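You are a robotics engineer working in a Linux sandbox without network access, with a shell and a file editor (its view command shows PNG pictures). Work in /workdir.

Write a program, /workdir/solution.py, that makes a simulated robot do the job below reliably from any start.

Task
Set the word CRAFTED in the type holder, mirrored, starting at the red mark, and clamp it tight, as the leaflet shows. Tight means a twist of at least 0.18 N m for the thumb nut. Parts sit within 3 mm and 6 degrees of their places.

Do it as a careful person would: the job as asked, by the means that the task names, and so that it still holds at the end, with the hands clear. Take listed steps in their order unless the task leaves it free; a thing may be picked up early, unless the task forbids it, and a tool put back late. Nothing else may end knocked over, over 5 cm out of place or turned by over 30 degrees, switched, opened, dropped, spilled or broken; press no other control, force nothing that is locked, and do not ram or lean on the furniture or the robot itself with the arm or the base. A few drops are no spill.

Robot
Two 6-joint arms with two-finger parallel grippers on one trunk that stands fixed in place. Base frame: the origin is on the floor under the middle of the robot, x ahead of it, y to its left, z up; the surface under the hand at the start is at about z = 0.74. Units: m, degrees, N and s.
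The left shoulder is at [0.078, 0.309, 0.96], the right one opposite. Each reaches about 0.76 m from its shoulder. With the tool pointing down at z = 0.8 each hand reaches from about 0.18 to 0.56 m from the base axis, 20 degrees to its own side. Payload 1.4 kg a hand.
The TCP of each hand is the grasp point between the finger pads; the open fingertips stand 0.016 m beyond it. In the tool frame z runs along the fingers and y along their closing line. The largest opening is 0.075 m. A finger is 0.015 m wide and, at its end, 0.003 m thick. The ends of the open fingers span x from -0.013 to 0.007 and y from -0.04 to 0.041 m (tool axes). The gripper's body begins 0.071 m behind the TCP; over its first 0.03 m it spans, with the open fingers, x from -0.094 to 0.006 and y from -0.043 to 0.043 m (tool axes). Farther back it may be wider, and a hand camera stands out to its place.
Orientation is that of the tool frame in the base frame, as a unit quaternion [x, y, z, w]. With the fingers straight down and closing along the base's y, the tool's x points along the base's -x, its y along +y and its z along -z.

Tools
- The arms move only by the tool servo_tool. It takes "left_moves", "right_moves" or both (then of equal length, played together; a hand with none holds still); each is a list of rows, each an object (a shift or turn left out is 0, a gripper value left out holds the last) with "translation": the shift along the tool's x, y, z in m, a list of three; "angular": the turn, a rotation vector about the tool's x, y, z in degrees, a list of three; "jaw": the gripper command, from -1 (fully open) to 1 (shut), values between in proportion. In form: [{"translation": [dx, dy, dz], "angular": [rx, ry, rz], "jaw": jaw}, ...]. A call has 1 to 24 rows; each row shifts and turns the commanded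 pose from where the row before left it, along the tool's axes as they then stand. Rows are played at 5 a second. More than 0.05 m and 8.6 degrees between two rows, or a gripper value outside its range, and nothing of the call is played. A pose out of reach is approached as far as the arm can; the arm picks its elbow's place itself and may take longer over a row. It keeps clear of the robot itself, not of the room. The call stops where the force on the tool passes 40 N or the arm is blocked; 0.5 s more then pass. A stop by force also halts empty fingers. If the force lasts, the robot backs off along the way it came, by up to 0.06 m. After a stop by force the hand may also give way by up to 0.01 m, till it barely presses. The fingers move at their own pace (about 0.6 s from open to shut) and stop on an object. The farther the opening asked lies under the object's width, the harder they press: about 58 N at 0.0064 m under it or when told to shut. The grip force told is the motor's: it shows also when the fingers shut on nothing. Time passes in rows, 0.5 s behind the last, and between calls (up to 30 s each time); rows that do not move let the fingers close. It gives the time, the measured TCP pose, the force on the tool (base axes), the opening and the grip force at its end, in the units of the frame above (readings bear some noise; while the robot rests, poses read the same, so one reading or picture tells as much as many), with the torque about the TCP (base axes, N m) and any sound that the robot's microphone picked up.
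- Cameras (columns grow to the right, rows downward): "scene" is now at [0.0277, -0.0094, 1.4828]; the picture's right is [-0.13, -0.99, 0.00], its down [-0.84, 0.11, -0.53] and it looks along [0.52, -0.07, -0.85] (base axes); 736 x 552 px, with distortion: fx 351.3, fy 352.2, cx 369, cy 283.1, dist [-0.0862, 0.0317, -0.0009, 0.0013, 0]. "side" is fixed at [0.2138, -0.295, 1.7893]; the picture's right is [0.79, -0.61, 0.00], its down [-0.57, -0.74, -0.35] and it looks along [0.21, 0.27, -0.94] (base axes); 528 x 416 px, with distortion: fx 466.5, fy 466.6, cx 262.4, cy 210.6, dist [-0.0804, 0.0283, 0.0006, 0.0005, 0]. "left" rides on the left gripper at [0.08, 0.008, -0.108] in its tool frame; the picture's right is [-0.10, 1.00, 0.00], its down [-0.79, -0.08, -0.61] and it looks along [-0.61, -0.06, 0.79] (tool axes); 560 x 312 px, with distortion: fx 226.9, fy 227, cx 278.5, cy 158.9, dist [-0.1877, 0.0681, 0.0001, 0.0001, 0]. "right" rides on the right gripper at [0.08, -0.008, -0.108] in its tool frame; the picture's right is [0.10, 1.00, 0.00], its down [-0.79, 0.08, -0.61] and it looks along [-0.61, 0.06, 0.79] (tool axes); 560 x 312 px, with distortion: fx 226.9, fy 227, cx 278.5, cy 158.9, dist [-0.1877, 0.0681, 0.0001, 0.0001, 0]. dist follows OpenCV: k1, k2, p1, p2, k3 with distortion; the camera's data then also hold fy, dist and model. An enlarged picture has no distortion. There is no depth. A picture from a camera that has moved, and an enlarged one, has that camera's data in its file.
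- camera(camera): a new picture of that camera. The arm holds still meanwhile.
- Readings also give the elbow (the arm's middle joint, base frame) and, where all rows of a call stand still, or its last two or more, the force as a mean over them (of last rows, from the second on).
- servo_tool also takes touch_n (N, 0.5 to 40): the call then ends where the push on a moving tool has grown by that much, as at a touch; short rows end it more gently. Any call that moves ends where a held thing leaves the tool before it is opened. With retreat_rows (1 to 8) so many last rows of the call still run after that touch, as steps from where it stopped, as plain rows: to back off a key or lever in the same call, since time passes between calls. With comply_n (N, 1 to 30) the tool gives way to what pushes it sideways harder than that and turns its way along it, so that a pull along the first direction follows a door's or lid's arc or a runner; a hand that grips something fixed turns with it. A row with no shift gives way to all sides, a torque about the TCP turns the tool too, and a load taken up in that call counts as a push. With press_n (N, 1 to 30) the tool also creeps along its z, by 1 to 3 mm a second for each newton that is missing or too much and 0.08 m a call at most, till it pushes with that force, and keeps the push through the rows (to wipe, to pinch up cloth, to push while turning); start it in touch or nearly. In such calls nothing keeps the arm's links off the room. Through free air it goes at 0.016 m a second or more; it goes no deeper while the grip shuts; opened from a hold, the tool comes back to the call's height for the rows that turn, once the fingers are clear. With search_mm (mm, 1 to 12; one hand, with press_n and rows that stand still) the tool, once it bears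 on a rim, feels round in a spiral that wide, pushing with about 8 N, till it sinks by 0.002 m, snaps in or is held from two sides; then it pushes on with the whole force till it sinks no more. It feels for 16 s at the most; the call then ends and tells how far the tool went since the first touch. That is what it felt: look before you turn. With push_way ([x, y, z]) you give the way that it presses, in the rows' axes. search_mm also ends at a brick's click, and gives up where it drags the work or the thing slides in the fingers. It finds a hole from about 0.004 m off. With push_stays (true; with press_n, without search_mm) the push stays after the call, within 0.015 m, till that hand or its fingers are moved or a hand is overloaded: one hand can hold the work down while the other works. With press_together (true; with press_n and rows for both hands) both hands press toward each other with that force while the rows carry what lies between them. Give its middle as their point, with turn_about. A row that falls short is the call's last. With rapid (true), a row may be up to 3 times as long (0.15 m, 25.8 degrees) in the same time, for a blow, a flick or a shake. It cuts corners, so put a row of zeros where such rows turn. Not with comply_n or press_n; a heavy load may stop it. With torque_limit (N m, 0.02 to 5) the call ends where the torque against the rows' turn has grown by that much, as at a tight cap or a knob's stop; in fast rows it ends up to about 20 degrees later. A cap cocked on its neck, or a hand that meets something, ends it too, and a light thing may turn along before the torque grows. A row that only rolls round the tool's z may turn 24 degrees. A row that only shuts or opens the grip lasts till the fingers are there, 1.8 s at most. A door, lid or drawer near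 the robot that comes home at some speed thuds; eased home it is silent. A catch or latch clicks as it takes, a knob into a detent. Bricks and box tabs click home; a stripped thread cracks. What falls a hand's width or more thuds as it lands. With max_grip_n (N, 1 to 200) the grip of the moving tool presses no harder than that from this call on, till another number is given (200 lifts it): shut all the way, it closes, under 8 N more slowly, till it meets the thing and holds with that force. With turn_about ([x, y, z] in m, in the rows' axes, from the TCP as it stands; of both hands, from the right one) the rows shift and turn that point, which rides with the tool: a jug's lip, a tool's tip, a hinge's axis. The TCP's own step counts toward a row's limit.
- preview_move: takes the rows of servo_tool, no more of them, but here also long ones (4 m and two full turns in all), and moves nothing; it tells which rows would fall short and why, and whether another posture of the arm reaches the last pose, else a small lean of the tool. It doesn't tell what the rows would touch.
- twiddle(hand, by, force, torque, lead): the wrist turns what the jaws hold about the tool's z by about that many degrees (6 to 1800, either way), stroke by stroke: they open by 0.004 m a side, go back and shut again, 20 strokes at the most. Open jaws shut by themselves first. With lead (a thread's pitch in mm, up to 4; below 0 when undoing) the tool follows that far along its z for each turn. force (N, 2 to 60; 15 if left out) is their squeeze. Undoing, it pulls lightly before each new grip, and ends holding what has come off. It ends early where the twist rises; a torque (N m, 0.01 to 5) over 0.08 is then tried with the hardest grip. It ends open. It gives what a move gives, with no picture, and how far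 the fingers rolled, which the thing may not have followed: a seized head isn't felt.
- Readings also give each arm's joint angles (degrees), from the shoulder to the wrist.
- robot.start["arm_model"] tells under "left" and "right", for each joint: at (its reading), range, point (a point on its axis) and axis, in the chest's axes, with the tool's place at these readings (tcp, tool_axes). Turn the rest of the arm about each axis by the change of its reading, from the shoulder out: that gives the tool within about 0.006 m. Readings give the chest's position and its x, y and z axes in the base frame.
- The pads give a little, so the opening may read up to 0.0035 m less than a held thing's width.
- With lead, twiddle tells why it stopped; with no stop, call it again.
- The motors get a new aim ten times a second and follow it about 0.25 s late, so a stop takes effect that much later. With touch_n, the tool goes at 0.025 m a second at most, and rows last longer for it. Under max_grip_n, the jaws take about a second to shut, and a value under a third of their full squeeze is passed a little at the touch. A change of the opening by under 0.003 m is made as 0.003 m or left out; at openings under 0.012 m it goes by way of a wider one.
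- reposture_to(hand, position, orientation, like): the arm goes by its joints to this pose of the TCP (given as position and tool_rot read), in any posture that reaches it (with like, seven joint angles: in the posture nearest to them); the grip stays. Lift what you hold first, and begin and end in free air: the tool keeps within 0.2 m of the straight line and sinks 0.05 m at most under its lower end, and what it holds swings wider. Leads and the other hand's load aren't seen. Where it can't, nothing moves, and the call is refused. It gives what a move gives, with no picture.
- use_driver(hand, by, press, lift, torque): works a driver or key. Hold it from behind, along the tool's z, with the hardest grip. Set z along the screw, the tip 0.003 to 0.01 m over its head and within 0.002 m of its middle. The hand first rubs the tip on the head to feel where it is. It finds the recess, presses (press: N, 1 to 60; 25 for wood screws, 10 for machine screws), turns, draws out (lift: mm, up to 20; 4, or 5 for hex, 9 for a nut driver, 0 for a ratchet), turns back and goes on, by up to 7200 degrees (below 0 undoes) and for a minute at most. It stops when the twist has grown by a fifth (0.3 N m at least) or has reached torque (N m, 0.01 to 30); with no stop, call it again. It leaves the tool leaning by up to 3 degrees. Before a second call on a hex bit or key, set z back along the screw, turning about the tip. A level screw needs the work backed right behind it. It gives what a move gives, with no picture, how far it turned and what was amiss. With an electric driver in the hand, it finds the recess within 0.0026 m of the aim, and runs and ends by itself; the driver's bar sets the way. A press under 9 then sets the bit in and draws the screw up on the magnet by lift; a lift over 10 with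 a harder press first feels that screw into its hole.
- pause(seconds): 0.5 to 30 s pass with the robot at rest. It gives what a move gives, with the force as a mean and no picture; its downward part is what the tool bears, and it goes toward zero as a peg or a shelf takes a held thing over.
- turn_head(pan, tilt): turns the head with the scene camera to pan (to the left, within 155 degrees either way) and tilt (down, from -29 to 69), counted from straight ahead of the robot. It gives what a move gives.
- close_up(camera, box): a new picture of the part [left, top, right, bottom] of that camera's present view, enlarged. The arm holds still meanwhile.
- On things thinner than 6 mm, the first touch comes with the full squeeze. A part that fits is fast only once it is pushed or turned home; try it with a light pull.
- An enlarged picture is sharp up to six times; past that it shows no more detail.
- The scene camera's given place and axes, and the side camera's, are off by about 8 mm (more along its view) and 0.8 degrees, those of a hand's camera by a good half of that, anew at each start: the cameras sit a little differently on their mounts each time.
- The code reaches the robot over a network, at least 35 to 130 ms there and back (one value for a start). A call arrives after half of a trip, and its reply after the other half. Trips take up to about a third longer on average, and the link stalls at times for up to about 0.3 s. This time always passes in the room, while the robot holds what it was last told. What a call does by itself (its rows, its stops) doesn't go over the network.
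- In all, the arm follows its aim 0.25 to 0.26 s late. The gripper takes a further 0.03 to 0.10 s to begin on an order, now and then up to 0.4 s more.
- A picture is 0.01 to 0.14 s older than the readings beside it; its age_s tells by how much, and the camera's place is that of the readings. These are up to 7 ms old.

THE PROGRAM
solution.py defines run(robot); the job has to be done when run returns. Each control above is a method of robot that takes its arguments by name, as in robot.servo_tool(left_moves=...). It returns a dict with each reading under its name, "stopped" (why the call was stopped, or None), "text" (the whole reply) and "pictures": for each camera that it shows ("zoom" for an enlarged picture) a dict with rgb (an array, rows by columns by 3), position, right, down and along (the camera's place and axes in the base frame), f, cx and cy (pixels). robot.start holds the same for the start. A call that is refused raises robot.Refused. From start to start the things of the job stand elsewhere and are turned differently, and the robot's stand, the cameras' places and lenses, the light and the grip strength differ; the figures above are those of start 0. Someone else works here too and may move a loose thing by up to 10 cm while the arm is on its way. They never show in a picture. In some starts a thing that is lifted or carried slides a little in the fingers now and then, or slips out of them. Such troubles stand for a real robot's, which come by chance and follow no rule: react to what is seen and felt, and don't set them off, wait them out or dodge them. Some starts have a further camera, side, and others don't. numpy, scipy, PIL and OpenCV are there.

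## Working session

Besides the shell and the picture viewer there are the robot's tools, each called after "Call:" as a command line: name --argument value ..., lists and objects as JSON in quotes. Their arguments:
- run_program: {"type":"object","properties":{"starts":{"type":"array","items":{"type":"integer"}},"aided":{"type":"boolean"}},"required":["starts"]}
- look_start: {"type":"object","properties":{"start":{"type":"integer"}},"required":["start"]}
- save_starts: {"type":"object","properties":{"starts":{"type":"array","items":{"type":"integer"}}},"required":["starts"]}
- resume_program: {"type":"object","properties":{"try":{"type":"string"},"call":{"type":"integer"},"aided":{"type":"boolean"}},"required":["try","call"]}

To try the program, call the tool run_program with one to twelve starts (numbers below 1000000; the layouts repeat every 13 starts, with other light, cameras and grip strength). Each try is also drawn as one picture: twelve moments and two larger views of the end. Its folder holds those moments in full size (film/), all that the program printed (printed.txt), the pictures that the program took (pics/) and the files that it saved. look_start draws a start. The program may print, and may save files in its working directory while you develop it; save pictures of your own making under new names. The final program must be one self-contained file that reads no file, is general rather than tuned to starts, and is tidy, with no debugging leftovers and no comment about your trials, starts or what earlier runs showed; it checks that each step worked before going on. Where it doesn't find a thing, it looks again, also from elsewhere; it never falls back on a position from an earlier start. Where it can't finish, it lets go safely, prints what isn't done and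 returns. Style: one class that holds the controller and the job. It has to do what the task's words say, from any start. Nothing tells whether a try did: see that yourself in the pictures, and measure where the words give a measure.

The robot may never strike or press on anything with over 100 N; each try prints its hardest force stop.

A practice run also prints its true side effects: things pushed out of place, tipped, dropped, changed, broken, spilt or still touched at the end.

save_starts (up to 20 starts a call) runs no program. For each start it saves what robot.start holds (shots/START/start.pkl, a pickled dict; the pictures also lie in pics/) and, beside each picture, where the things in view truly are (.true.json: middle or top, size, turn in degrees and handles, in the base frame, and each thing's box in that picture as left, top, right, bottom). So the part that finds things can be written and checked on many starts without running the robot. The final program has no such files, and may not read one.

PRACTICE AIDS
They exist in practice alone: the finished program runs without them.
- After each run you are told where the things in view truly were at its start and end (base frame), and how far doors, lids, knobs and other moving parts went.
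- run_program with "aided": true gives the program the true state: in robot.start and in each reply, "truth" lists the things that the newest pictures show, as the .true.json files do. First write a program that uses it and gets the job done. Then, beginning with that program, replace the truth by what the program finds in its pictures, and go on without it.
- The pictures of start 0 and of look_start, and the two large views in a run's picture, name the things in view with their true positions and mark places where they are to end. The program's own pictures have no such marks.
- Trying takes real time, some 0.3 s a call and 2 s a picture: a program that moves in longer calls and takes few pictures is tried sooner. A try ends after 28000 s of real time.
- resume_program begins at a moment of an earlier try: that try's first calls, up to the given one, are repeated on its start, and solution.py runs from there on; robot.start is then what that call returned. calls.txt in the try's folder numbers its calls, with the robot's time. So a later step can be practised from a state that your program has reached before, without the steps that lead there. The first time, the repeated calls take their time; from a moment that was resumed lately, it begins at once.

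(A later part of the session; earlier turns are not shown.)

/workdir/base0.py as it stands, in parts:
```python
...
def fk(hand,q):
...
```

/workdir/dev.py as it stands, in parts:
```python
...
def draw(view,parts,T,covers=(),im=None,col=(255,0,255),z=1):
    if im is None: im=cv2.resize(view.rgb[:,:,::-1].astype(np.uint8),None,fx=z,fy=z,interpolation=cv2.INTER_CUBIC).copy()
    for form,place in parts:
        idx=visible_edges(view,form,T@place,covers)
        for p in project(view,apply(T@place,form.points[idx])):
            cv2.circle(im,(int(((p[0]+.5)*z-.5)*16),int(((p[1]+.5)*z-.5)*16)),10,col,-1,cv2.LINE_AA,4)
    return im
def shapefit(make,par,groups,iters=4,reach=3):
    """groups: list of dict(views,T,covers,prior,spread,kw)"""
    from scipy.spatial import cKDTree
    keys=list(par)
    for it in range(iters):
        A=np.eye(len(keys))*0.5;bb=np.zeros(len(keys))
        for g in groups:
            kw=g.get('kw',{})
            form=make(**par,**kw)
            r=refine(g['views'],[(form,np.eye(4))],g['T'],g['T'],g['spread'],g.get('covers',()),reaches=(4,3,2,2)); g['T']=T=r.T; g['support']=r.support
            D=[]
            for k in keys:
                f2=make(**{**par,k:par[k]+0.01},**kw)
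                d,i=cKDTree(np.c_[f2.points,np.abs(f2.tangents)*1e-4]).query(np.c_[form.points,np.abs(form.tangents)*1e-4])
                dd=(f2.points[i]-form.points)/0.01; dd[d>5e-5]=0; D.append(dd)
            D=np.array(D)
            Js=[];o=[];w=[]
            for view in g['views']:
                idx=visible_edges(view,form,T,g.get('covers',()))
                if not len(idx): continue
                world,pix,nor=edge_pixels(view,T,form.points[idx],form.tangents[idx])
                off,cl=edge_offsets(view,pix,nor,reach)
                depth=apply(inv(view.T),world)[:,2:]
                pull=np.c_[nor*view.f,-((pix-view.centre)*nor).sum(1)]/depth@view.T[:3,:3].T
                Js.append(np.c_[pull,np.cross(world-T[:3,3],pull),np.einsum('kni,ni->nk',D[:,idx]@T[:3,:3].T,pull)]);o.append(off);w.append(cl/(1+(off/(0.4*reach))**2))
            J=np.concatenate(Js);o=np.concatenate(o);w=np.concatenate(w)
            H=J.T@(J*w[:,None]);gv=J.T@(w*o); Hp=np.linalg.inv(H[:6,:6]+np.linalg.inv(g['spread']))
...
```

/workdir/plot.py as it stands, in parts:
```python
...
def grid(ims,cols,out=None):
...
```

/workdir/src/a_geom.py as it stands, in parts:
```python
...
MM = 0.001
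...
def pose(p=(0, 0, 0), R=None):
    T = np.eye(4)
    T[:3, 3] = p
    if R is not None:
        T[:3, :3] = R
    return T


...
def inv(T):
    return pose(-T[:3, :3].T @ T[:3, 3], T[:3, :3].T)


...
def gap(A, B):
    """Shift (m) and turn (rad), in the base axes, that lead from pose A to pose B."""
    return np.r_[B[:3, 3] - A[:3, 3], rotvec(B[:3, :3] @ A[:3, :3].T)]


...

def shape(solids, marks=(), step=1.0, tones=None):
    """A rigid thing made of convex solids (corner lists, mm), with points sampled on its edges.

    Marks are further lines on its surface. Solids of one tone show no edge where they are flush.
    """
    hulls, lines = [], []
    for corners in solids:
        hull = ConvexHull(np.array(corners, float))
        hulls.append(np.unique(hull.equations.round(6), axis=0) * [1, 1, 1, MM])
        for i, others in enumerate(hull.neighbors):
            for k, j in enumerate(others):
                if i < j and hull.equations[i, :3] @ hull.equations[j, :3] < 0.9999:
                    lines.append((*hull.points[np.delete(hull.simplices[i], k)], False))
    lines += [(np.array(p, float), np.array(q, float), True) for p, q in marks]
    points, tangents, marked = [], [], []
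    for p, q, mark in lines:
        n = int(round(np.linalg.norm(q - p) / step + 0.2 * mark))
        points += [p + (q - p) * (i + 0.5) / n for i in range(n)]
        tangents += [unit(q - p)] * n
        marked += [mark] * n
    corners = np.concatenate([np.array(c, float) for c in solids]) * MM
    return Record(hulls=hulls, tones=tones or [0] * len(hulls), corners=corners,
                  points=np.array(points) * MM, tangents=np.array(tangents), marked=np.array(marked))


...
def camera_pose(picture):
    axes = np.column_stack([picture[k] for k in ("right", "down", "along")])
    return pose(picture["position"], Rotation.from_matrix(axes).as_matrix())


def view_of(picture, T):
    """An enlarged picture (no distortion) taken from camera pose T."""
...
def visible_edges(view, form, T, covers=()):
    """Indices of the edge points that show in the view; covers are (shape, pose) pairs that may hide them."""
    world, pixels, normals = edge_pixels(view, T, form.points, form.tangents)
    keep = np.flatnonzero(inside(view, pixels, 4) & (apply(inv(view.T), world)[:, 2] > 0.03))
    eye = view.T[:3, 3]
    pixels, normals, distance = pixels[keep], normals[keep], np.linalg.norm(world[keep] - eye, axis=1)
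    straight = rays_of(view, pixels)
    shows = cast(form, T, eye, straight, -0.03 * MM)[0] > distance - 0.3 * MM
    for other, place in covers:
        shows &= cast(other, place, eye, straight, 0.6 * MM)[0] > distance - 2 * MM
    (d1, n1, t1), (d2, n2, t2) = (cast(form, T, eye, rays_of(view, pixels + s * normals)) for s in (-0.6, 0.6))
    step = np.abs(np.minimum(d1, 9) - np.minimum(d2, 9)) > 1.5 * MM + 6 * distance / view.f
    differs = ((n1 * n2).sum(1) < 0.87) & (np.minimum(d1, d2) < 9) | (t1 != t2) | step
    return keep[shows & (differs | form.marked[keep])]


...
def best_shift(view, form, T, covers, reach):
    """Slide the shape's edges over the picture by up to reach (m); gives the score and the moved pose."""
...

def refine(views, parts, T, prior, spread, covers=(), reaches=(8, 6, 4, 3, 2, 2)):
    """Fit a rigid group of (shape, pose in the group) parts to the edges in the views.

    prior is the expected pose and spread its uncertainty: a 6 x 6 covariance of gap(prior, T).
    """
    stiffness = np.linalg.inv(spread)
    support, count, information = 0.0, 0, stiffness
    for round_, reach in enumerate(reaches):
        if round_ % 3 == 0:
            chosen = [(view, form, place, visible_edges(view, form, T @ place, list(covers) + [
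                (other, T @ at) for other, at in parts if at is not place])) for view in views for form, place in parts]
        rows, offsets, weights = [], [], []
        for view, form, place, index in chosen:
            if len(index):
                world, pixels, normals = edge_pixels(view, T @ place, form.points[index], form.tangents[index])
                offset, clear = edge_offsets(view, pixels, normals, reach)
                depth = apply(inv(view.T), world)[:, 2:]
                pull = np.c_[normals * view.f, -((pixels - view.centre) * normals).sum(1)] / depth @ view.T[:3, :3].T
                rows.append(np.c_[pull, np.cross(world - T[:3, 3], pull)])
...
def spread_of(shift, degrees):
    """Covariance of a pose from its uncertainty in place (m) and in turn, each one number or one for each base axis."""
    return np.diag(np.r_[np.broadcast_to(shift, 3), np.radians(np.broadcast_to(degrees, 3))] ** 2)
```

Call:
run_program --starts '[0,1,7]' --aided true

```text
start 0: the program ran to its end; ended at 377 s after 186 calls; force stops 0; side effects: none; picture: runs/006_start0/film.png
truly, at the start (base frame, m): type holder middle [0.501, -0.076, 0.758], turned -95.0 degrees; brass letter c middle [0.577, 0.231, 0.761], turned -21.0 degrees; brass letter r middle [0.648, 0.182, 0.755], turned -161.0 degrees; brass letter a middle [0.408, 0.007, 0.755], turned 15.0 degrees; brass letter f middle [0.655, 0.124, 0.755], turned 46.0 degrees; brass letter t middle [0.56, 0.11, 0.761], turned 84.0 degrees; brass letter e middle [0.415, 0.222, 0.755], turned -82.0 degrees; brass letter d middle [0.593, 0.165, 0.761], turned -85.0 degrees; blank spacer middle [0.657, -0.394, 0.752], turned -180.0 degrees; clamp plate middle [0.575, -0.335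, 0.756], turned -90.0 degrees; thumb nut middle [0.505, -0.33, 0.751], turned 90.0 degrees; thumb nut middle [0.384, -0.284, 0.745], turned -113.0 degrees; clamp plate board middle [0.54, -0.335, 0.747], turned -90.0 degrees; yellow duster middle [0.541, 0.434, 0.75], its own corners [[0.682, 0.357, 0.741], [0.617, 0.542, 0.741], [0.438, 0.536, 0.743], [0.431, 0.359, 0.741]], 58% lying open; brass letter p middle [0.487, 0.165, 0.761], turned 88.0 degrees; brass letter g middle [0.54, 0.165, 0.761], turned -95.0 degrees
truly, at the end (base frame, m): type holder middle [0.501, -0.076, 0.758], turned -95.0 degrees; brass letter c middle [0.577, 0.231, 0.761], turned -21.0 degrees; brass letter r middle [0.648, 0.182, 0.755], turned -161.0 degrees; brass letter a middle [0.408, 0.007, 0.755], turned 15.0 degrees; brass letter f middle [0.655, 0.124, 0.755], turned 46.0 degrees; brass letter t middle [0.56, 0.11, 0.761], turned 84.0 degrees; brass letter e middle [0.415, 0.222, 0.755], turned -82.0 degrees; brass letter d middle [0.593, 0.165, 0.761], turned -85.0 degrees; blank spacer middle [0.657, -0.394, 0.752], turned -180.0 degrees; clamp plate middle [0.575, -0.335, 0.756], turned -90.0 degrees; thumb nut middle [0.505, -0.33, 0.751], turned 90.0 degrees; thumb nut middle [0.384, -0.284, 0.745], turned -113.0 degrees; brass letter p middle [0.487, 0.165, 0.761], turned 88.0 degrees; brass letter g middle [0.54, 0.165, 0.761], turned -95.0 degrees; yellow duster middle [0.541, 0.434, 0.75], its own corners [[0.682, 0.357, 0.741], [0.617, 0.542, 0.741], [0.438, 0.536, 0.743], [0.431, 0.359, 0.741]], 58% lying open; letter board middle [0.54, 0.165, 0.743], turned -90.0 degrees
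rep 1.0999999999999943 [22.2   0.3  -2.7   0.34 -4.47  1.03] None  111.4, 59.6, 89.6, -1.0]
right_elbow: [0.0999, -0.2998, 1.223]
chest position: [0.0, -0.0001, 0.96]
chest axes: [[1.0, -0.0001, 0.0], [0.0001, 1.0, 0.0], [0.0, 0.0, 1.0]]
head pan, tilt: [-7.3, 58.2]
[ 6.4   0.   -1.5   0.34 -0.8   0.57] [1.7, 0.1, 0.8]
[ 6.4   0.   -1.5   0.34 -0.8   0.57]
rep 1.2999999999999545 [13.2   4.3  -2.1   2.06 -2.29  0.92] None 106.4, 70.5, 90.0, -20.5]
right_elbow: [0.0911, -0.312, 1.2239]
chest position: [0.0, -0.0001, 0.96]
chest axes: [[1.0, 0.0001, 0.0], [-0.0001, 1.0, 0.0], [0.0, 0.0, 1.0]]
head pan, tilt: [-7.3, 58.2]
[ 8.7   2.9  -1.8   1.15 -1.15  0.69] [3.0, -0.1, 0.6]
[ 8.6   2.9  -1.8   1.15 -1.15  0.69]

start 1: the program ran to its end; ended at 381 s after 186 calls; force stops 0; side effects: none; picture: runs/006_start1/film.png
truly, at the start (base frame, m): type holder middle [0.515, -0.08, 0.758], turned -90.0 degrees; brass letter c middle [0.551, 0.249, 0.761], turned -28.0 degrees; brass letter r middle [0.746, 0.23, 0.755], turned 95.0 degrees; brass letter a middle [0.39, 0.151, 0.755], turned 16.0 degrees; brass letter f middle [0.588, 0.027, 0.755], turned -92.0 degrees; brass letter t middle [0.506, 0.11, 0.761], turned 32.0 degrees; brass letter e middle [0.472, 0.274, 0.761], turned -179.0 degrees; brass letter d middle [0.676, 0.186, 0.755], turned -99.0 degrees; blank spacer middle [0.393, -0.243, 0.752], turned 161.0 degrees; clamp plate middle [0.574, -0.335, 0.756], turned -90.0 degrees; thumb nut middle [0.504, -0.33, 0.751], turned 90.0 degrees; thumb nut middle [0.286, -0.336, 0.745], turned -81.0 degrees; clamp plate board middle [0.539, -0.335, 0.747], turned -90.0 degrees; yellow duster middle [0.541, 0.434, 0.75], its own corners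 [[0.682, 0.357, 0.741], [0.617, 0.542, 0.741], [0.438, 0.536, 0.743], [0.431, 0.359, 0.741]], 58% lying open; brass letter p middle [0.483, 0.186, 0.761], turned 92.0 degrees; brass letter g middle [0.535, 0.189, 0.761], turned -91.0 degrees
truly, at the end (base frame, m): type holder middle [0.515, -0.08, 0.758], turned -90.0 degrees; brass letter c middle [0.551, 0.249, 0.761], turned -28.0 degrees; brass letter r middle [0.746, 0.23, 0.755], turned 95.0 degrees; brass letter a middle [0.39, 0.151, 0.755], turned 16.0 degrees; brass letter f middle [0.588, 0.027, 0.755], turned -92.0 degrees; brass letter t middle [0.506, 0.11, 0.761], turned 32.0 degrees; brass letter e middle [0.472, 0.274, 0.761], turned -179.0 degrees; brass letter d middle [0.676, 0.186, 0.755], turned -99.0 degrees; blank spacer middle [0.393, -0.243, 0.752], turned 161.0 degrees; clamp plate middle [0.574, -0.335, 0.756], turned -90.0 degrees; thumb nut middle [0.504, -0.33, 0.751], turned 90.0 degrees; thumb nut middle [0.286, -0.336, 0.745], turned -81.0 degrees; brass letter p middle [0.483, 0.186, 0.761], turned 92.0 degrees; brass letter g middle [0.535, 0.189, 0.761], turned -91.0 degrees; letter board middle [0.535, 0.189, 0.743], turned -87.0 degrees; yellow duster middle [0.541, 0.434, 0.75], its own corners [[0.682, 0.357, 0.741], [0.617, 0.542, 0.741], [0.438, 0.536, 0.743], [0.431, 0.359, 0.741]], 58% lying open
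rep 1.0999999999999943 [21.5   1.1  -1.8   0.8  -4.24  1.03] None 6, 0.0, 111.1, 60.1, 89.1, -1.2]
right_elbow: [0.101, -0.2999, 1.223]
chest position: [-0.0, -0.0001, 0.96]
chest axes: [[1.0, 0.0, 0.0], [0.0, 1.0, 0.0], [0.0, 0.0, 1.0]]
head pan, tilt: [-7.5, 58.9]
[ 8.2   0.9  -0.5   0.8  -1.03  0.57] [4.2, -0.8, 2.1]
[ 7.9   0.9  -0.7   0.8  -1.03  0.57]
rep 1.3000000000000114 [12.    3.9  -1.8   1.72 -2.06  1.03] None 0, 106.5, 70.4, 89.7, -20.5]
right_elbow: [0.0901, -0.311, 1.224]
chest position: [-0.0, -0.0, 0.96]
chest axes: [[1.0, 0.0001, 0.0], [-0.0001, 1.0, 0.0], [0.0, 0.0, 1.0]]
head pan, tilt: [-7.5, 58.9]
[ 7.6   2.5  -1.6   1.03 -1.03  0.92] [3.2, 0.5, 0.1]
[ 7.5   2.5  -1.6   1.03 -1.03  0.92]

start 7: the program ran to its end; ended at 380 s after 186 calls; force stops 0; side effects: none; picture: runs/006_start7/film.png
truly, at the start (base frame, m): type holder middle [0.515, -0.08, 0.758], turned -90.0 degrees; brass letter c middle [0.528, 0.25, 0.761], turned -97.0 degrees; brass letter r middle [0.655, 0.205, 0.755], turned -101.0 degrees; brass letter a middle [0.437, 0.16, 0.761], turned -122.0 degrees; brass letter f middle [0.651, 0.059, 0.755], turned 175.0 degrees; brass letter t middle [0.514, 0.057, 0.749], turned -174.0 degrees; brass letter e middle [0.476, 0.261, 0.761], turned -106.0 degrees; brass letter d middle [0.719, 0.174, 0.755], turned 164.0 degrees; blank spacer middle [0.668, -0.253, 0.752], turned -176.0 degrees; clamp plate middle [0.572, -0.346, 0.756], turned -92.0 degrees; thumb nut middle [0.502, -0.339, 0.751], turned 88.0 degrees; thumb nut middle [0.412, -0.198, 0.745], turned -27.0 degrees; yellow duster middle [0.541, 0.434, 0.75], its own corners [[0.682, 0.357, 0.741], [0.617, 0.542, 0.741], [0.438,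 0.536, 0.743], [0.431, 0.359, 0.741]], 58% lying open; clamp plate board middle [0.537, -0.345, 0.747], turned -92.0 degrees; brass letter p middle [0.464, 0.2, 0.761], turned 77.0 degrees; brass letter g middle [0.516, 0.189, 0.761], turned -106.0 degrees
truly, at the end (base frame, m): type holder middle [0.515, -0.08, 0.758], turned -90.0 degrees; brass letter c middle [0.528, 0.25, 0.761], turned -97.0 degrees; brass letter r middle [0.655, 0.205, 0.755], turned -101.0 degrees; brass letter a middle [0.437, 0.16, 0.761], turned -122.0 degrees; brass letter f middle [0.651, 0.059, 0.755], turned 175.0 degrees; brass letter t middle [0.514, 0.057, 0.749], turned -174.0 degrees; brass letter e middle [0.476, 0.261, 0.761], turned -106.0 degrees; brass letter d middle [0.719, 0.174, 0.755], turned 164.0 degrees; blank spacer middle [0.668, -0.253, 0.752], turned -176.0 degrees; clamp plate middle [0.572, -0.346, 0.756], turned -92.0 degrees; thumb nut middle [0.502, -0.339, 0.751], turned 88.0 degrees; thumb nut middle [0.412, -0.198, 0.745], turned -27.0 degrees; brass letter p middle [0.464, 0.2, 0.761], turned 77.0 degrees; brass letter g middle [0.516, 0.189, 0.761], turned -106.0 degrees; letter board middle [0.516, 0.189, 0.743], turned -102.0 degrees; yellow duster middle [0.541, 0.434, 0.75], its own corners [[0.682, 0.357, 0.741], [0.617, 0.542, 0.741], [0.438, 0.536, 0.743], [0.431, 0.359, 0.741]], 58% lying open
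rep 1.200000000000017 [20.    0.9  -1.9   0.69 -4.01  1.26] None 111.3, 60.3, 89.2, -1.2]
right_elbow: [0.101, -0.2999, 1.2231]
chest position: [0.0001, 0.0, 0.9601]
chest axes: [[1.0, -0.0001, 0.0], [0.0001, 1.0, 0.0], [0.0, 0.0, 1.0]]
head pan, tilt: [-5.5, 49.5]
[ 6.9   1.1  -1.3   0.69 -0.92  0.8 ] [2.4, -0.7, -0.2]
[ 6.9   1.1  -1.4   0.69 -0.92  0.8 ]
rep 1.3999999999999773 [11.9   3.9  -2.4   1.83 -2.06  1.03] None 05.7, 70.8, 89.9, -20.7]
right_elbow: [0.0919, -0.3121, 1.224]
chest position: [0.0001, 0.0, 0.9601]
chest axes: [[1.0, 0.0001, 0.0], [-0.0001, 1.0, 0.0], [0.0, 0.0, 1.0]]
head pan, tilt: [-5.5, 49.5]
[ 7.5   2.5  -1.9   1.03 -1.03  0.57] [4.4, 0.7, 0.5]
[ 7.4   2.5  -2.    1.03 -1.03  0.57]
```

```bash
cd /workdir; python3 -c "
from base0 import *
np.set_printoptions(precision=2)
for st in (0,1,7):
    r=np.load(f'runs/006_start{st}/rec.npy')
    for sg in(-1,1):
      h='left' if sg>0 else 'right'
      for k in (1,2):
        for n in(2,4,8,16):
            s=r[(r[:,0]==sg)&(r[:,1]==k)&(r[:,2]==n)]
            if not len(s): continue
            lag=(s[:,9:15]-s[:,15:21])*s[:,3:9]
            e=np.array([(fk(h,x[15:21])-fk(h,x[9:15]))[:3,3] for x in s])*1e3
            sd=np.sqrt((e[:3].var(0,ddof=1)+e[3:].var(0,ddof=1))/2)
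            if st==0 or n==4: print(st,h[0],k,n,'lag',lag.mean(0),'sd',lag.std(0),'pos sd',sd)
r=np.load(f'runs/006_start0/rec.npy')
for x in r[(r[:,1]>2)]: print(x[0],x[9:15].round(0),(x[9:15]-x[15:21])*x[3:9])
"
```

```text
0 r 1 2 lag [0.36 0.99 0.86 1.93 1.15 0.89] sd [0.09 0.14 0.22 0.13 0.14 0.06] pos sd [0.79 0.87 0.47]
0 r 1 4 lag [0.41 1.32 0.62 1.65 0.94 0.89] sd [0.08 0.08 0.24 0.34 0.17 0.1 ] pos sd [0.88 0.56 0.58]
0 r 1 8 lag [0.46 1.52 0.72 1.56 0.97 0.8 ] sd [0.1  0.11 0.19 0.16 0.14 0.14] pos sd [0.54 0.36 0.55]
0 r 1 16 lag [0.44 1.54 0.59 1.18 0.95 0.66] sd [0.13 0.12 0.23 0.18 0.16 0.17] pos sd [0.49 0.65 0.75]
0 r 2 2 lag [0.4  1.15 0.73 1.72 1.2  1.  ] sd [0.09 0.2  0.32 0.17 0.07 0.07] pos sd [0.65 0.29 0.56]
0 r 2 4 lag [0.42 1.29 0.61 1.56 1.15 0.91] sd [0.11 0.11 0.23 0.19 0.15 0.16] pos sd [0.39 0.34 0.53]
0 r 2 8 lag [0.4  1.64 0.52 1.23 1.14 0.72] sd [0.06 0.19 0.24 0.21 0.12 0.17] pos sd [0.22 0.37 0.68]
0 r 2 16 lag [0.41 1.64 0.57 1.14 1.08 0.73] sd [0.03 0.11 0.13 0.14 0.12 0.09] pos sd [0.31 0.37 0.26]
0 l 1 2 lag [0.1  1.65 0.61 1.68 1.44 0.94] sd [0.08 0.16 0.28 0.17 0.09 0.17] pos sd [0.58 0.6  0.73]
0 l 1 4 lag [0.26 1.65 0.28 1.45 1.28 0.92] sd [0.08 0.24 0.43 0.45 0.16 0.06] pos sd [0.44 0.31 0.77]
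0 l 1 8 lag [ 0.36  2.14 -0.18  1.05  1.2   0.8 ] sd [0.06 0.14 0.32 0.23 0.16 0.08] pos sd [0.64 0.36 0.55]
0 l 1 16 lag [0.34 2.   0.21 1.19 1.32 0.7 ] sd [0.06 0.11 0.18 0.17 0.16 0.12] pos sd [0.3  0.3  0.59]
0 l 2 2 lag [ 0.17  1.99 -0.16  1.19  1.37  0.98] sd [0.09 0.26 0.25 0.23 0.11 0.18] pos sd [0.59 0.49 1.78]
0 l 2 4 lag [ 0.31  1.79 -0.    1.41  1.25  0.99] sd [0.1  0.29 0.32 0.26 0.09 0.22] pos sd [0.66 0.33 1.47]
0 l 2 8 lag [ 0.35  2.03 -0.27  0.99  1.31  0.86] sd [0.11 0.2  0.22 0.16 0.13 0.2 ] pos sd [0.61 0.85 1.94]
0 l 2 16 lag [0.34 2.03 0.05 1.2  1.33 0.81] sd [0.03 0.2  0.15 0.13 0.05 0.1 ] pos sd [0.45 0.37 1.8 ]
1 r 1 4 lag [0.39 1.57 0.53 1.51 1.08 0.88] sd [0.09 0.22 0.25 0.18 0.13 0.06] pos sd [0.95 0.83 0.51]
1 r 2 4 lag [0.33 1.29 0.89 1.51 1.18 0.92] sd [0.13 0.14 0.28 0.11 0.06 0.15] pos sd [0.89 0.73 0.91]
1 l 1 4 lag [0.44 1.72 0.43 1.46 1.13 1.08] sd [0.04 0.31 0.57 0.41 0.17 0.2 ] pos sd [0.68 0.43 1.43]
1 l 2 4 lag [ 0.4   2.15 -0.24  1.23  1.19  0.98] sd [0.08 0.4  0.67 0.41 0.13 0.27] pos sd [0.86 1.15 2.83]
7 r 1 4 lag [0.25 1.45 0.36 1.31 1.37 1.01] sd [0.16 0.26 0.28 0.15 0.14 0.14] pos sd [1.59 0.65 1.16]
7 r 2 4 lag [0.24 1.24 0.7  1.23 1.27 1.01] sd [0.17 0.19 0.48 0.31 0.08 0.21] pos sd [1.   1.3  1.49]
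7 l 1 4 lag [ 0.31  1.89 -0.21  0.99  1.21  0.78] sd [0.1  0.33 0.81 0.51 0.15 0.24] pos sd [1.5  1.42 1.12]
7 l 2 4 lag [ 0.3   1.94 -0.13  1.01  1.18  0.71] sd [0.08 0.51 0.93 0.62 0.11 0.18] pos sd [0.47 0.72 1.25]
-1.0 [ 19.  31.  86.  53.   4. -26.] [0.26 1.38 0.7  1.42 1.19 0.76]
-1.0 [ 19.  31.  86.  53.   5. -26.] [0.44 1.31 0.75 1.44 1.24 0.77]
-1.0 [10. 28. 98. 54.  0. 55.] [0.45 1.3  0.66 1.26 0.97 0.94]
-1.0 [10. 28. 98. 55. -0. 55.] [0.32 1.31 0.69 1.47 1.19 0.87]
-1.0 [19. 31. 97. 51. -0. 19.] [0.42 1.34 0.77 1.53 1.13 0.86]
-1.0 [19. 31. 97. 51. -0. 19.] [0.42 1.46 0.54 1.09 1.07 0.92]
-1.0 [ 14.  40.  79.  60.  15. -86.] [0.39 0.99 1.12 1.72 1.02 0.63]
-1.0 [ 14.  40.  79.  60.  15. -86.] [0.38 1.04 1.09 1.71 1.16 0.73]
-1.0 [ 25.  16. 111.  13.   3.  -4.] [0.33 0.99 0.88 1.71 1.14 0.66]
-1.0 [ 25.  16. 111.  13.   3.  -4.] [0.3  1.1  0.7  1.23 1.18 0.77]
1.0 [-36.  49.  57.  65.  -1.   9.] [0.32 1.81 0.08 1.5  1.38 0.87]
1.0 [-36.  49.  56.  64.  -2.   8.] [0.25 1.62 0.35 1.53 1.32 0.95]
1.0 [-30.  39.  80.  61.  -0. -75.] [0.11 1.65 0.41 1.19 1.29 0.67]
1.0 [-30.  39.  80.  61.   0. -75.] [0.29 1.63 0.14 1.36 1.41 0.9 ]
1.0 [-37.  47.  71.  62.  -0. -37.] [0.3  1.47 0.68 1.71 1.35 0.82]
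1.0 [-37.  47.  71.  62.  -0. -37.] [0.27 1.28 0.92 2.03 1.31 0.81]
1.0 [-31.  54.  54.  66. -14.  68.] [0.29 1.79 0.08 1.4  1.33 0.87]
1.0 [-31.  54.  54.  66. -14.  68.] [0.33 1.69 0.87 1.81 1.24 1.08]
1.0 [-42.  34.  85.  22.   8. -10.] [0.45 1.37 0.97 2.29 1.31 1.11]
1.0 [-43.  34.  85.  22.   8. -10.] [0.35 1.33 1.13 2.39 1.3  0.76]
```

```bash
cd /workdir; python3 - <<'E'
s=open('src/a_geom.py').read()
s=s.replace('''def refine(views, parts, T, prior, spread, covers=(), reaches=(8, 6, 4, 3, 2, 2)):
    """Fit a rigid group of (shape, pose in the group) parts to the edges in the views.
''','''def refine(sights, T, prior, spread, covers=(), reaches=(8, 6, 4, 3, 2, 2)):
    """Fit a rigid group to the edges in pictures; each sight is a view and its (shape, pose in the group) parts.
''').replace("for view in views for form, place in parts]","for view, parts in sights for form, place in parts]")
open('src/a_geom.py','w').write(s)
s=open('dev.py').read()
s=s.replace("""            r=refine(g['views'],[(form,np.eye(4))],g['T']""","""            kws=g.get('kws',[kw]*len(g['views']))
            r=refine([(v,[(make(**par,**k),np.eye(4))]) for v,k in zip(g['views'],kws)],g['T']""")
a=s.index("            D=[]\n"); b=s.index("            Js=[]")
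blk=s[a:b]; s=s[:a]+s[b:]
s=s.replace("            for view in g['views']:\n","            for view,kw in zip(g['views'],kws):\n                form=make(**par,**kw)\n"+''.join('    '+l+'\n' for l in blk.splitlines()))
s+='''
def tool(l,h): return pose(l['read'][h+'_position'],Rotation.from_quat(l['read'][h+'_tool_rot']).as_matrix())
'''
open('dev.py','w').write(s)
E
cat > m3.py <<'E'
from dev import *
def fingers(g=38,X1=6.5,X0=4.8,Z0=15,XB=-6,ZB=15.5,XM=-34,T0=2.4,T1=6.6,ZK=-13,G0=0,G1=0.5,GM=0.5,T2=13,X2=6.5,G2=1.5,XE=-50):
    sol=[]
    for s in(-1,1):
        y=g/2
        def st(x,z,a,t): return [(x,s*(y+a),z),(x,s*(y+t),z)]
        sol.append(st(X0,Z0,G0,T0)+st(0,16.5,G0,T0)+st(XB,ZB,G0,T0)+st(XM,ZK,G1,T1)+st(X1,ZK,G1,T1))
        sol.append(st(XM,ZK,G1,T1)+st(X1,ZK,G1,T1)+st(X2,-30,G2,T2)+st(XE,-30,G2,T2))
    f=shape(sol,step=0.7); k=f.points[:,2]>-0.029
    f.points,f.tangents,f.marked=f.points[k],f.tangents[k],f.marked[k]
    return f
if __name__=='__main__':
    I=np.eye(4); groups=[]
    for st in(0,1,7):
        log=pickle.load(open(f'runs/006_start{st}/log.pkl','rb'))
        for h in('right','left'):
            L=[l for l in log if l['tag']=='f' and l['cam']==h][:3]
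            vs=[view_of(l['pic'],inv(tool(l,h))@camera_pose(l['pic'])) for l in L]; gs=[l['read'][h+'_gripper_width']*1e3 for l in L]
            best=None
            for dz in(-8,-4,0,4,8):
                s,T=best_shift(vs[0],fingers(gs[0]),pose(vs[0].T[:3,2]*dz*MM),(),0.012)
                r=refine([(v,[(fingers(g),I)]) for v,g in zip(vs,gs)],T,I,spread_of(0.01,0.4),reaches=(10,8,6,6,4,4,3,2,2))
                if best is None or r.support>best.support: best=r
            groups.append(dict(views=vs,T=best.T,spread=spread_of(0.01,0.01),kws=[dict(g=g) for g in gs])); groups[-1]['T'][:3,:3]=np.eye(3)
    par=dict(X0=4.8,Z0=15,XB=-6,XM=-34,T0=2.4,T1=6.6,ZK=-13,G0=0,G1=0.5,T2=13,G2=1.5,XE=-50)
    par=shapefit(fingers,par,groups,3,6);par=shapefit(fingers,par,groups,4,3)
    ims=[]
    for g in groups:
        gg=gap(I,g['T']);print(gg[:3]*1e3,np.degrees(gg[3:]),g['views'][0].T[:3,3])
    for g in groups[:2]:
        for v,k in zip(g['views'],g['kws']):
            v.rgb=255*(v.rgb/255)**0.6
            ims.append(draw(v,[(fingers(**k,**par),I)],g['T'],z=1.5))
    grid(ims[:4],2,'pics/m.png')
    pickle.dump([g['T'] for g in groups],open('he.pkl','wb'))
E
time python3 m3.py
```

```text
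{'X0': (4.41, 0.04), 'Z0': (16.35, 0.07), 'XB': (-8.02, 0.09), 'XM': (-30.85, 0.12), 'T0': (2.9, 0.02), 'T1': (6.77, 0.02), 'ZK': (-12.21, 0.11), 'G0': (-0.02, 0.01), 'G1': (0.4, 0.01), 'T2': (13.97, 0.03), 'G2': (1.75, 0.02), 'XE': (-49.57, 1.34)} [0.52, 0.53, 0.58, 0.54, 0.55, 0.58]
{'X0': (5.49, 0.04), 'Z0': (16.66, 0.08), 'XB': (-6.9, 0.1), 'XM': (-28.99, 0.12), 'T0': (2.98, 0.02), 'T1': (7.27, 0.02), 'ZK': (-10.94, 0.11), 'G0': (-0.04, 0.01), 'G1': (0.43, 0.01), 'T2': (15.09, 0.04), 'G2': (2.03, 0.02), 'XE': (-48.39, 1.31)} [0.63, 0.56, 0.73, 0.65, 0.62, 0.71]
[-2.5177 -4.7952 -2.5888] [-0.0028  0.     -0.0002] [ 0.0791 -0.0072 -0.1077]
[ 1.8494 -1.4611 -3.8928] [ 0.002  -0.0007 -0.0048] [ 0.0802  0.0085 -0.1078]
[ 5.1553 -0.815  -5.2109] [ 0.0001  0.0016 -0.0005] [ 0.0794 -0.0083 -0.1075]
[1.7042 3.0361 2.3357] [0.0043 0.0011 0.0025] [ 0.079   0.0081 -0.108 ]
[2.1956 1.981  2.1501] [0.0025 0.0003 0.0002] [ 0.0806 -0.0076 -0.1075]
[  4.8642  -2.425  -12.3417] [-0.0021  0.0004  0.005 ] [ 0.0796  0.0067 -0.1078]
real	0m19.290s
user	0m19.082s
sys	0m0.688s
```

View /workdir/pics/m.png

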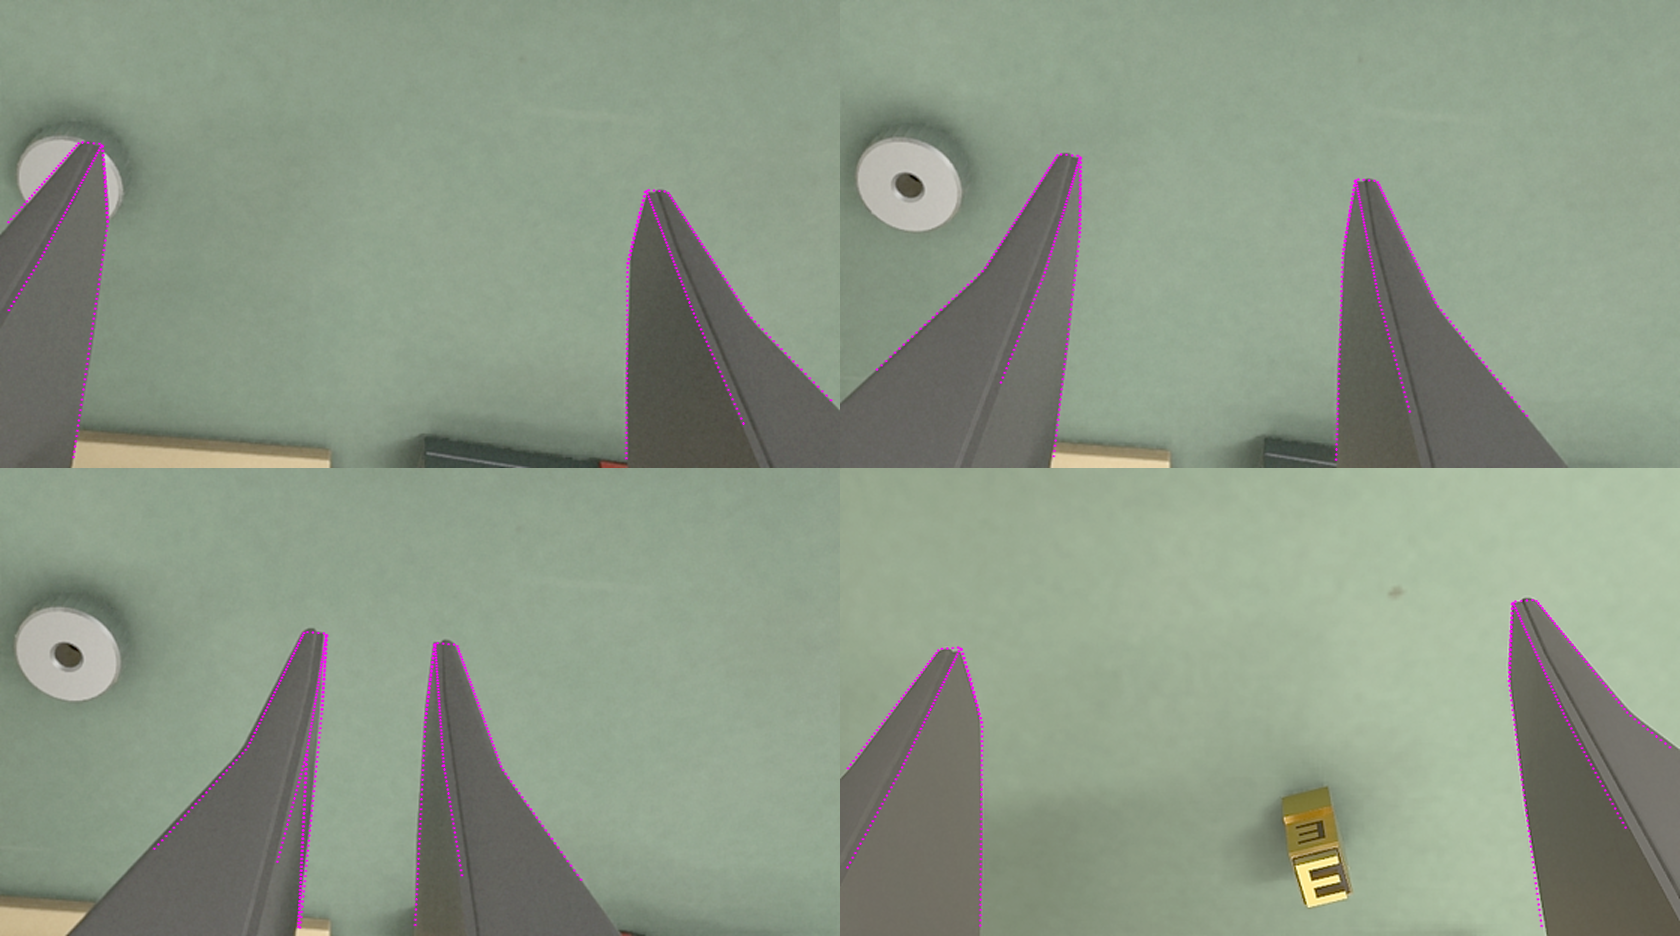

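```bash
cd /workdir; python3 - <<'E'
s=open('src/a_geom.py').read()
s=s.replace("def shape(solids, marks=(), step=1.0, tones=None):","def shape(solids, marks=(), step=1.0, tones=None, creases=True):")
s=s.replace("tones=tones or [0] * len(hulls), corners=corners,","tones=tones or [0] * len(hulls), corners=corners, creases=creases,")
s=s.replace("differs = ((n1 * n2).sum(1) < 0.87) & (np.minimum(d1, d2) < 9) | (t1 != t2) | step","differs = (t1 != t2) | form.creases & (((n1 * n2).sum(1) < 0.87) & (t1 >= 0) | step)")
open('src/a_geom.py','w').write(s)
s=open('m3.py').read()
s=s.replace("f=shape(sol,step=0.7)","f=shape(sol,step=0.7,creases=False)").replace("spread_of(0.01,0.01)","spread_of(0.01,0.1)")
s=s.replace("X0=4.8,Z0=15,XB=-6,XM=-34,T0=2.4,T1=6.6,ZK=-13,G0=0,G1=0.5,T2=13,G2=1.5,XE=-50)\n","XB=-6,XM=-32,T0=2.6,T1=6.6,ZK=-13,G0=0,G1=0.5,T2=14,G2=1.5,ZB=15.5)\n")
s=s.replace("groups,3,6);par=shapefit(fingers,par,groups,4,3)","groups,3,6);par=shapefit(fingers,par,groups,8,3);par=shapefit(fingers,par,groups,4,3)")
open('m3.py','w').write(s)
E
time python3 m3.py
```

```text
{'XB': (-8.59, 0.14), 'XM': (-29.27, 0.13), 'T0': (3.1, 0.02), 'T1': (7.44, 0.03), 'ZK': (-13.84, 0.09), 'G0': (0.14, 0.01), 'G1': (0.39, 0.01), 'T2': (14.4, 0.04), 'G2': (4.07, 0.63), 'ZB': (13.26, 0.16)} [0.69, 0.7, 0.74, 0.7, 0.66, 0.73]
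{'XB': (-9.65, 0.17), 'XM': (-28.67, 0.13), 'T0': (3.13, 0.02), 'T1': (7.47, 0.03), 'ZK': (-13.7, 0.09), 'G0': (0.11, 0.01), 'G1': (0.36, 0.01), 'T2': (14.48, 0.04), 'G2': (4.26, 0.54), 'ZB': (11.87, 0.2)} [0.7, 0.75, 0.75, 0.76, 0.69, 0.76]
{'XB': (-9.82, 0.17), 'XM': (-28.6, 0.13), 'T0': (3.12, 0.02), 'T1': (7.48, 0.03), 'ZK': (-13.67, 0.09), 'G0': (0.11, 0.01), 'G1': (0.36, 0.01), 'T2': (14.52, 0.04), 'G2': (4.29, 0.5), 'ZB': (11.65, 0.2)} [0.7, 0.75, 0.75, 0.77, 0.69, 0.76]
[-2.5112 -4.8545 -0.6705] [-0.0365  0.4319 -0.192 ] [ 0.0791 -0.0072 -0.1077]
[ 2.0018 -1.6145 -1.7059] [ 0.3572 -0.2229 -0.5863] [ 0.0802  0.0085 -0.1078]
[ 5.1675 -0.7487 -3.2397] [0.0054 0.5146 0.1534] [ 0.0794 -0.0083 -0.1075]
[1.769  3.082  4.3386] [0.2317 0.7209 0.3901] [ 0.079   0.0081 -0.108 ]
[2.3232 2.0741 4.1354] [0.3092 0.3694 0.2893] [ 0.0806 -0.0076 -0.1075]
[  4.8664  -2.4083 -10.2533] [0.2251 0.447  0.2853] [ 0.0796  0.0067 -0.1078]
real	0m32.390s
user	0m32.011s
sys	0m0.868s
```

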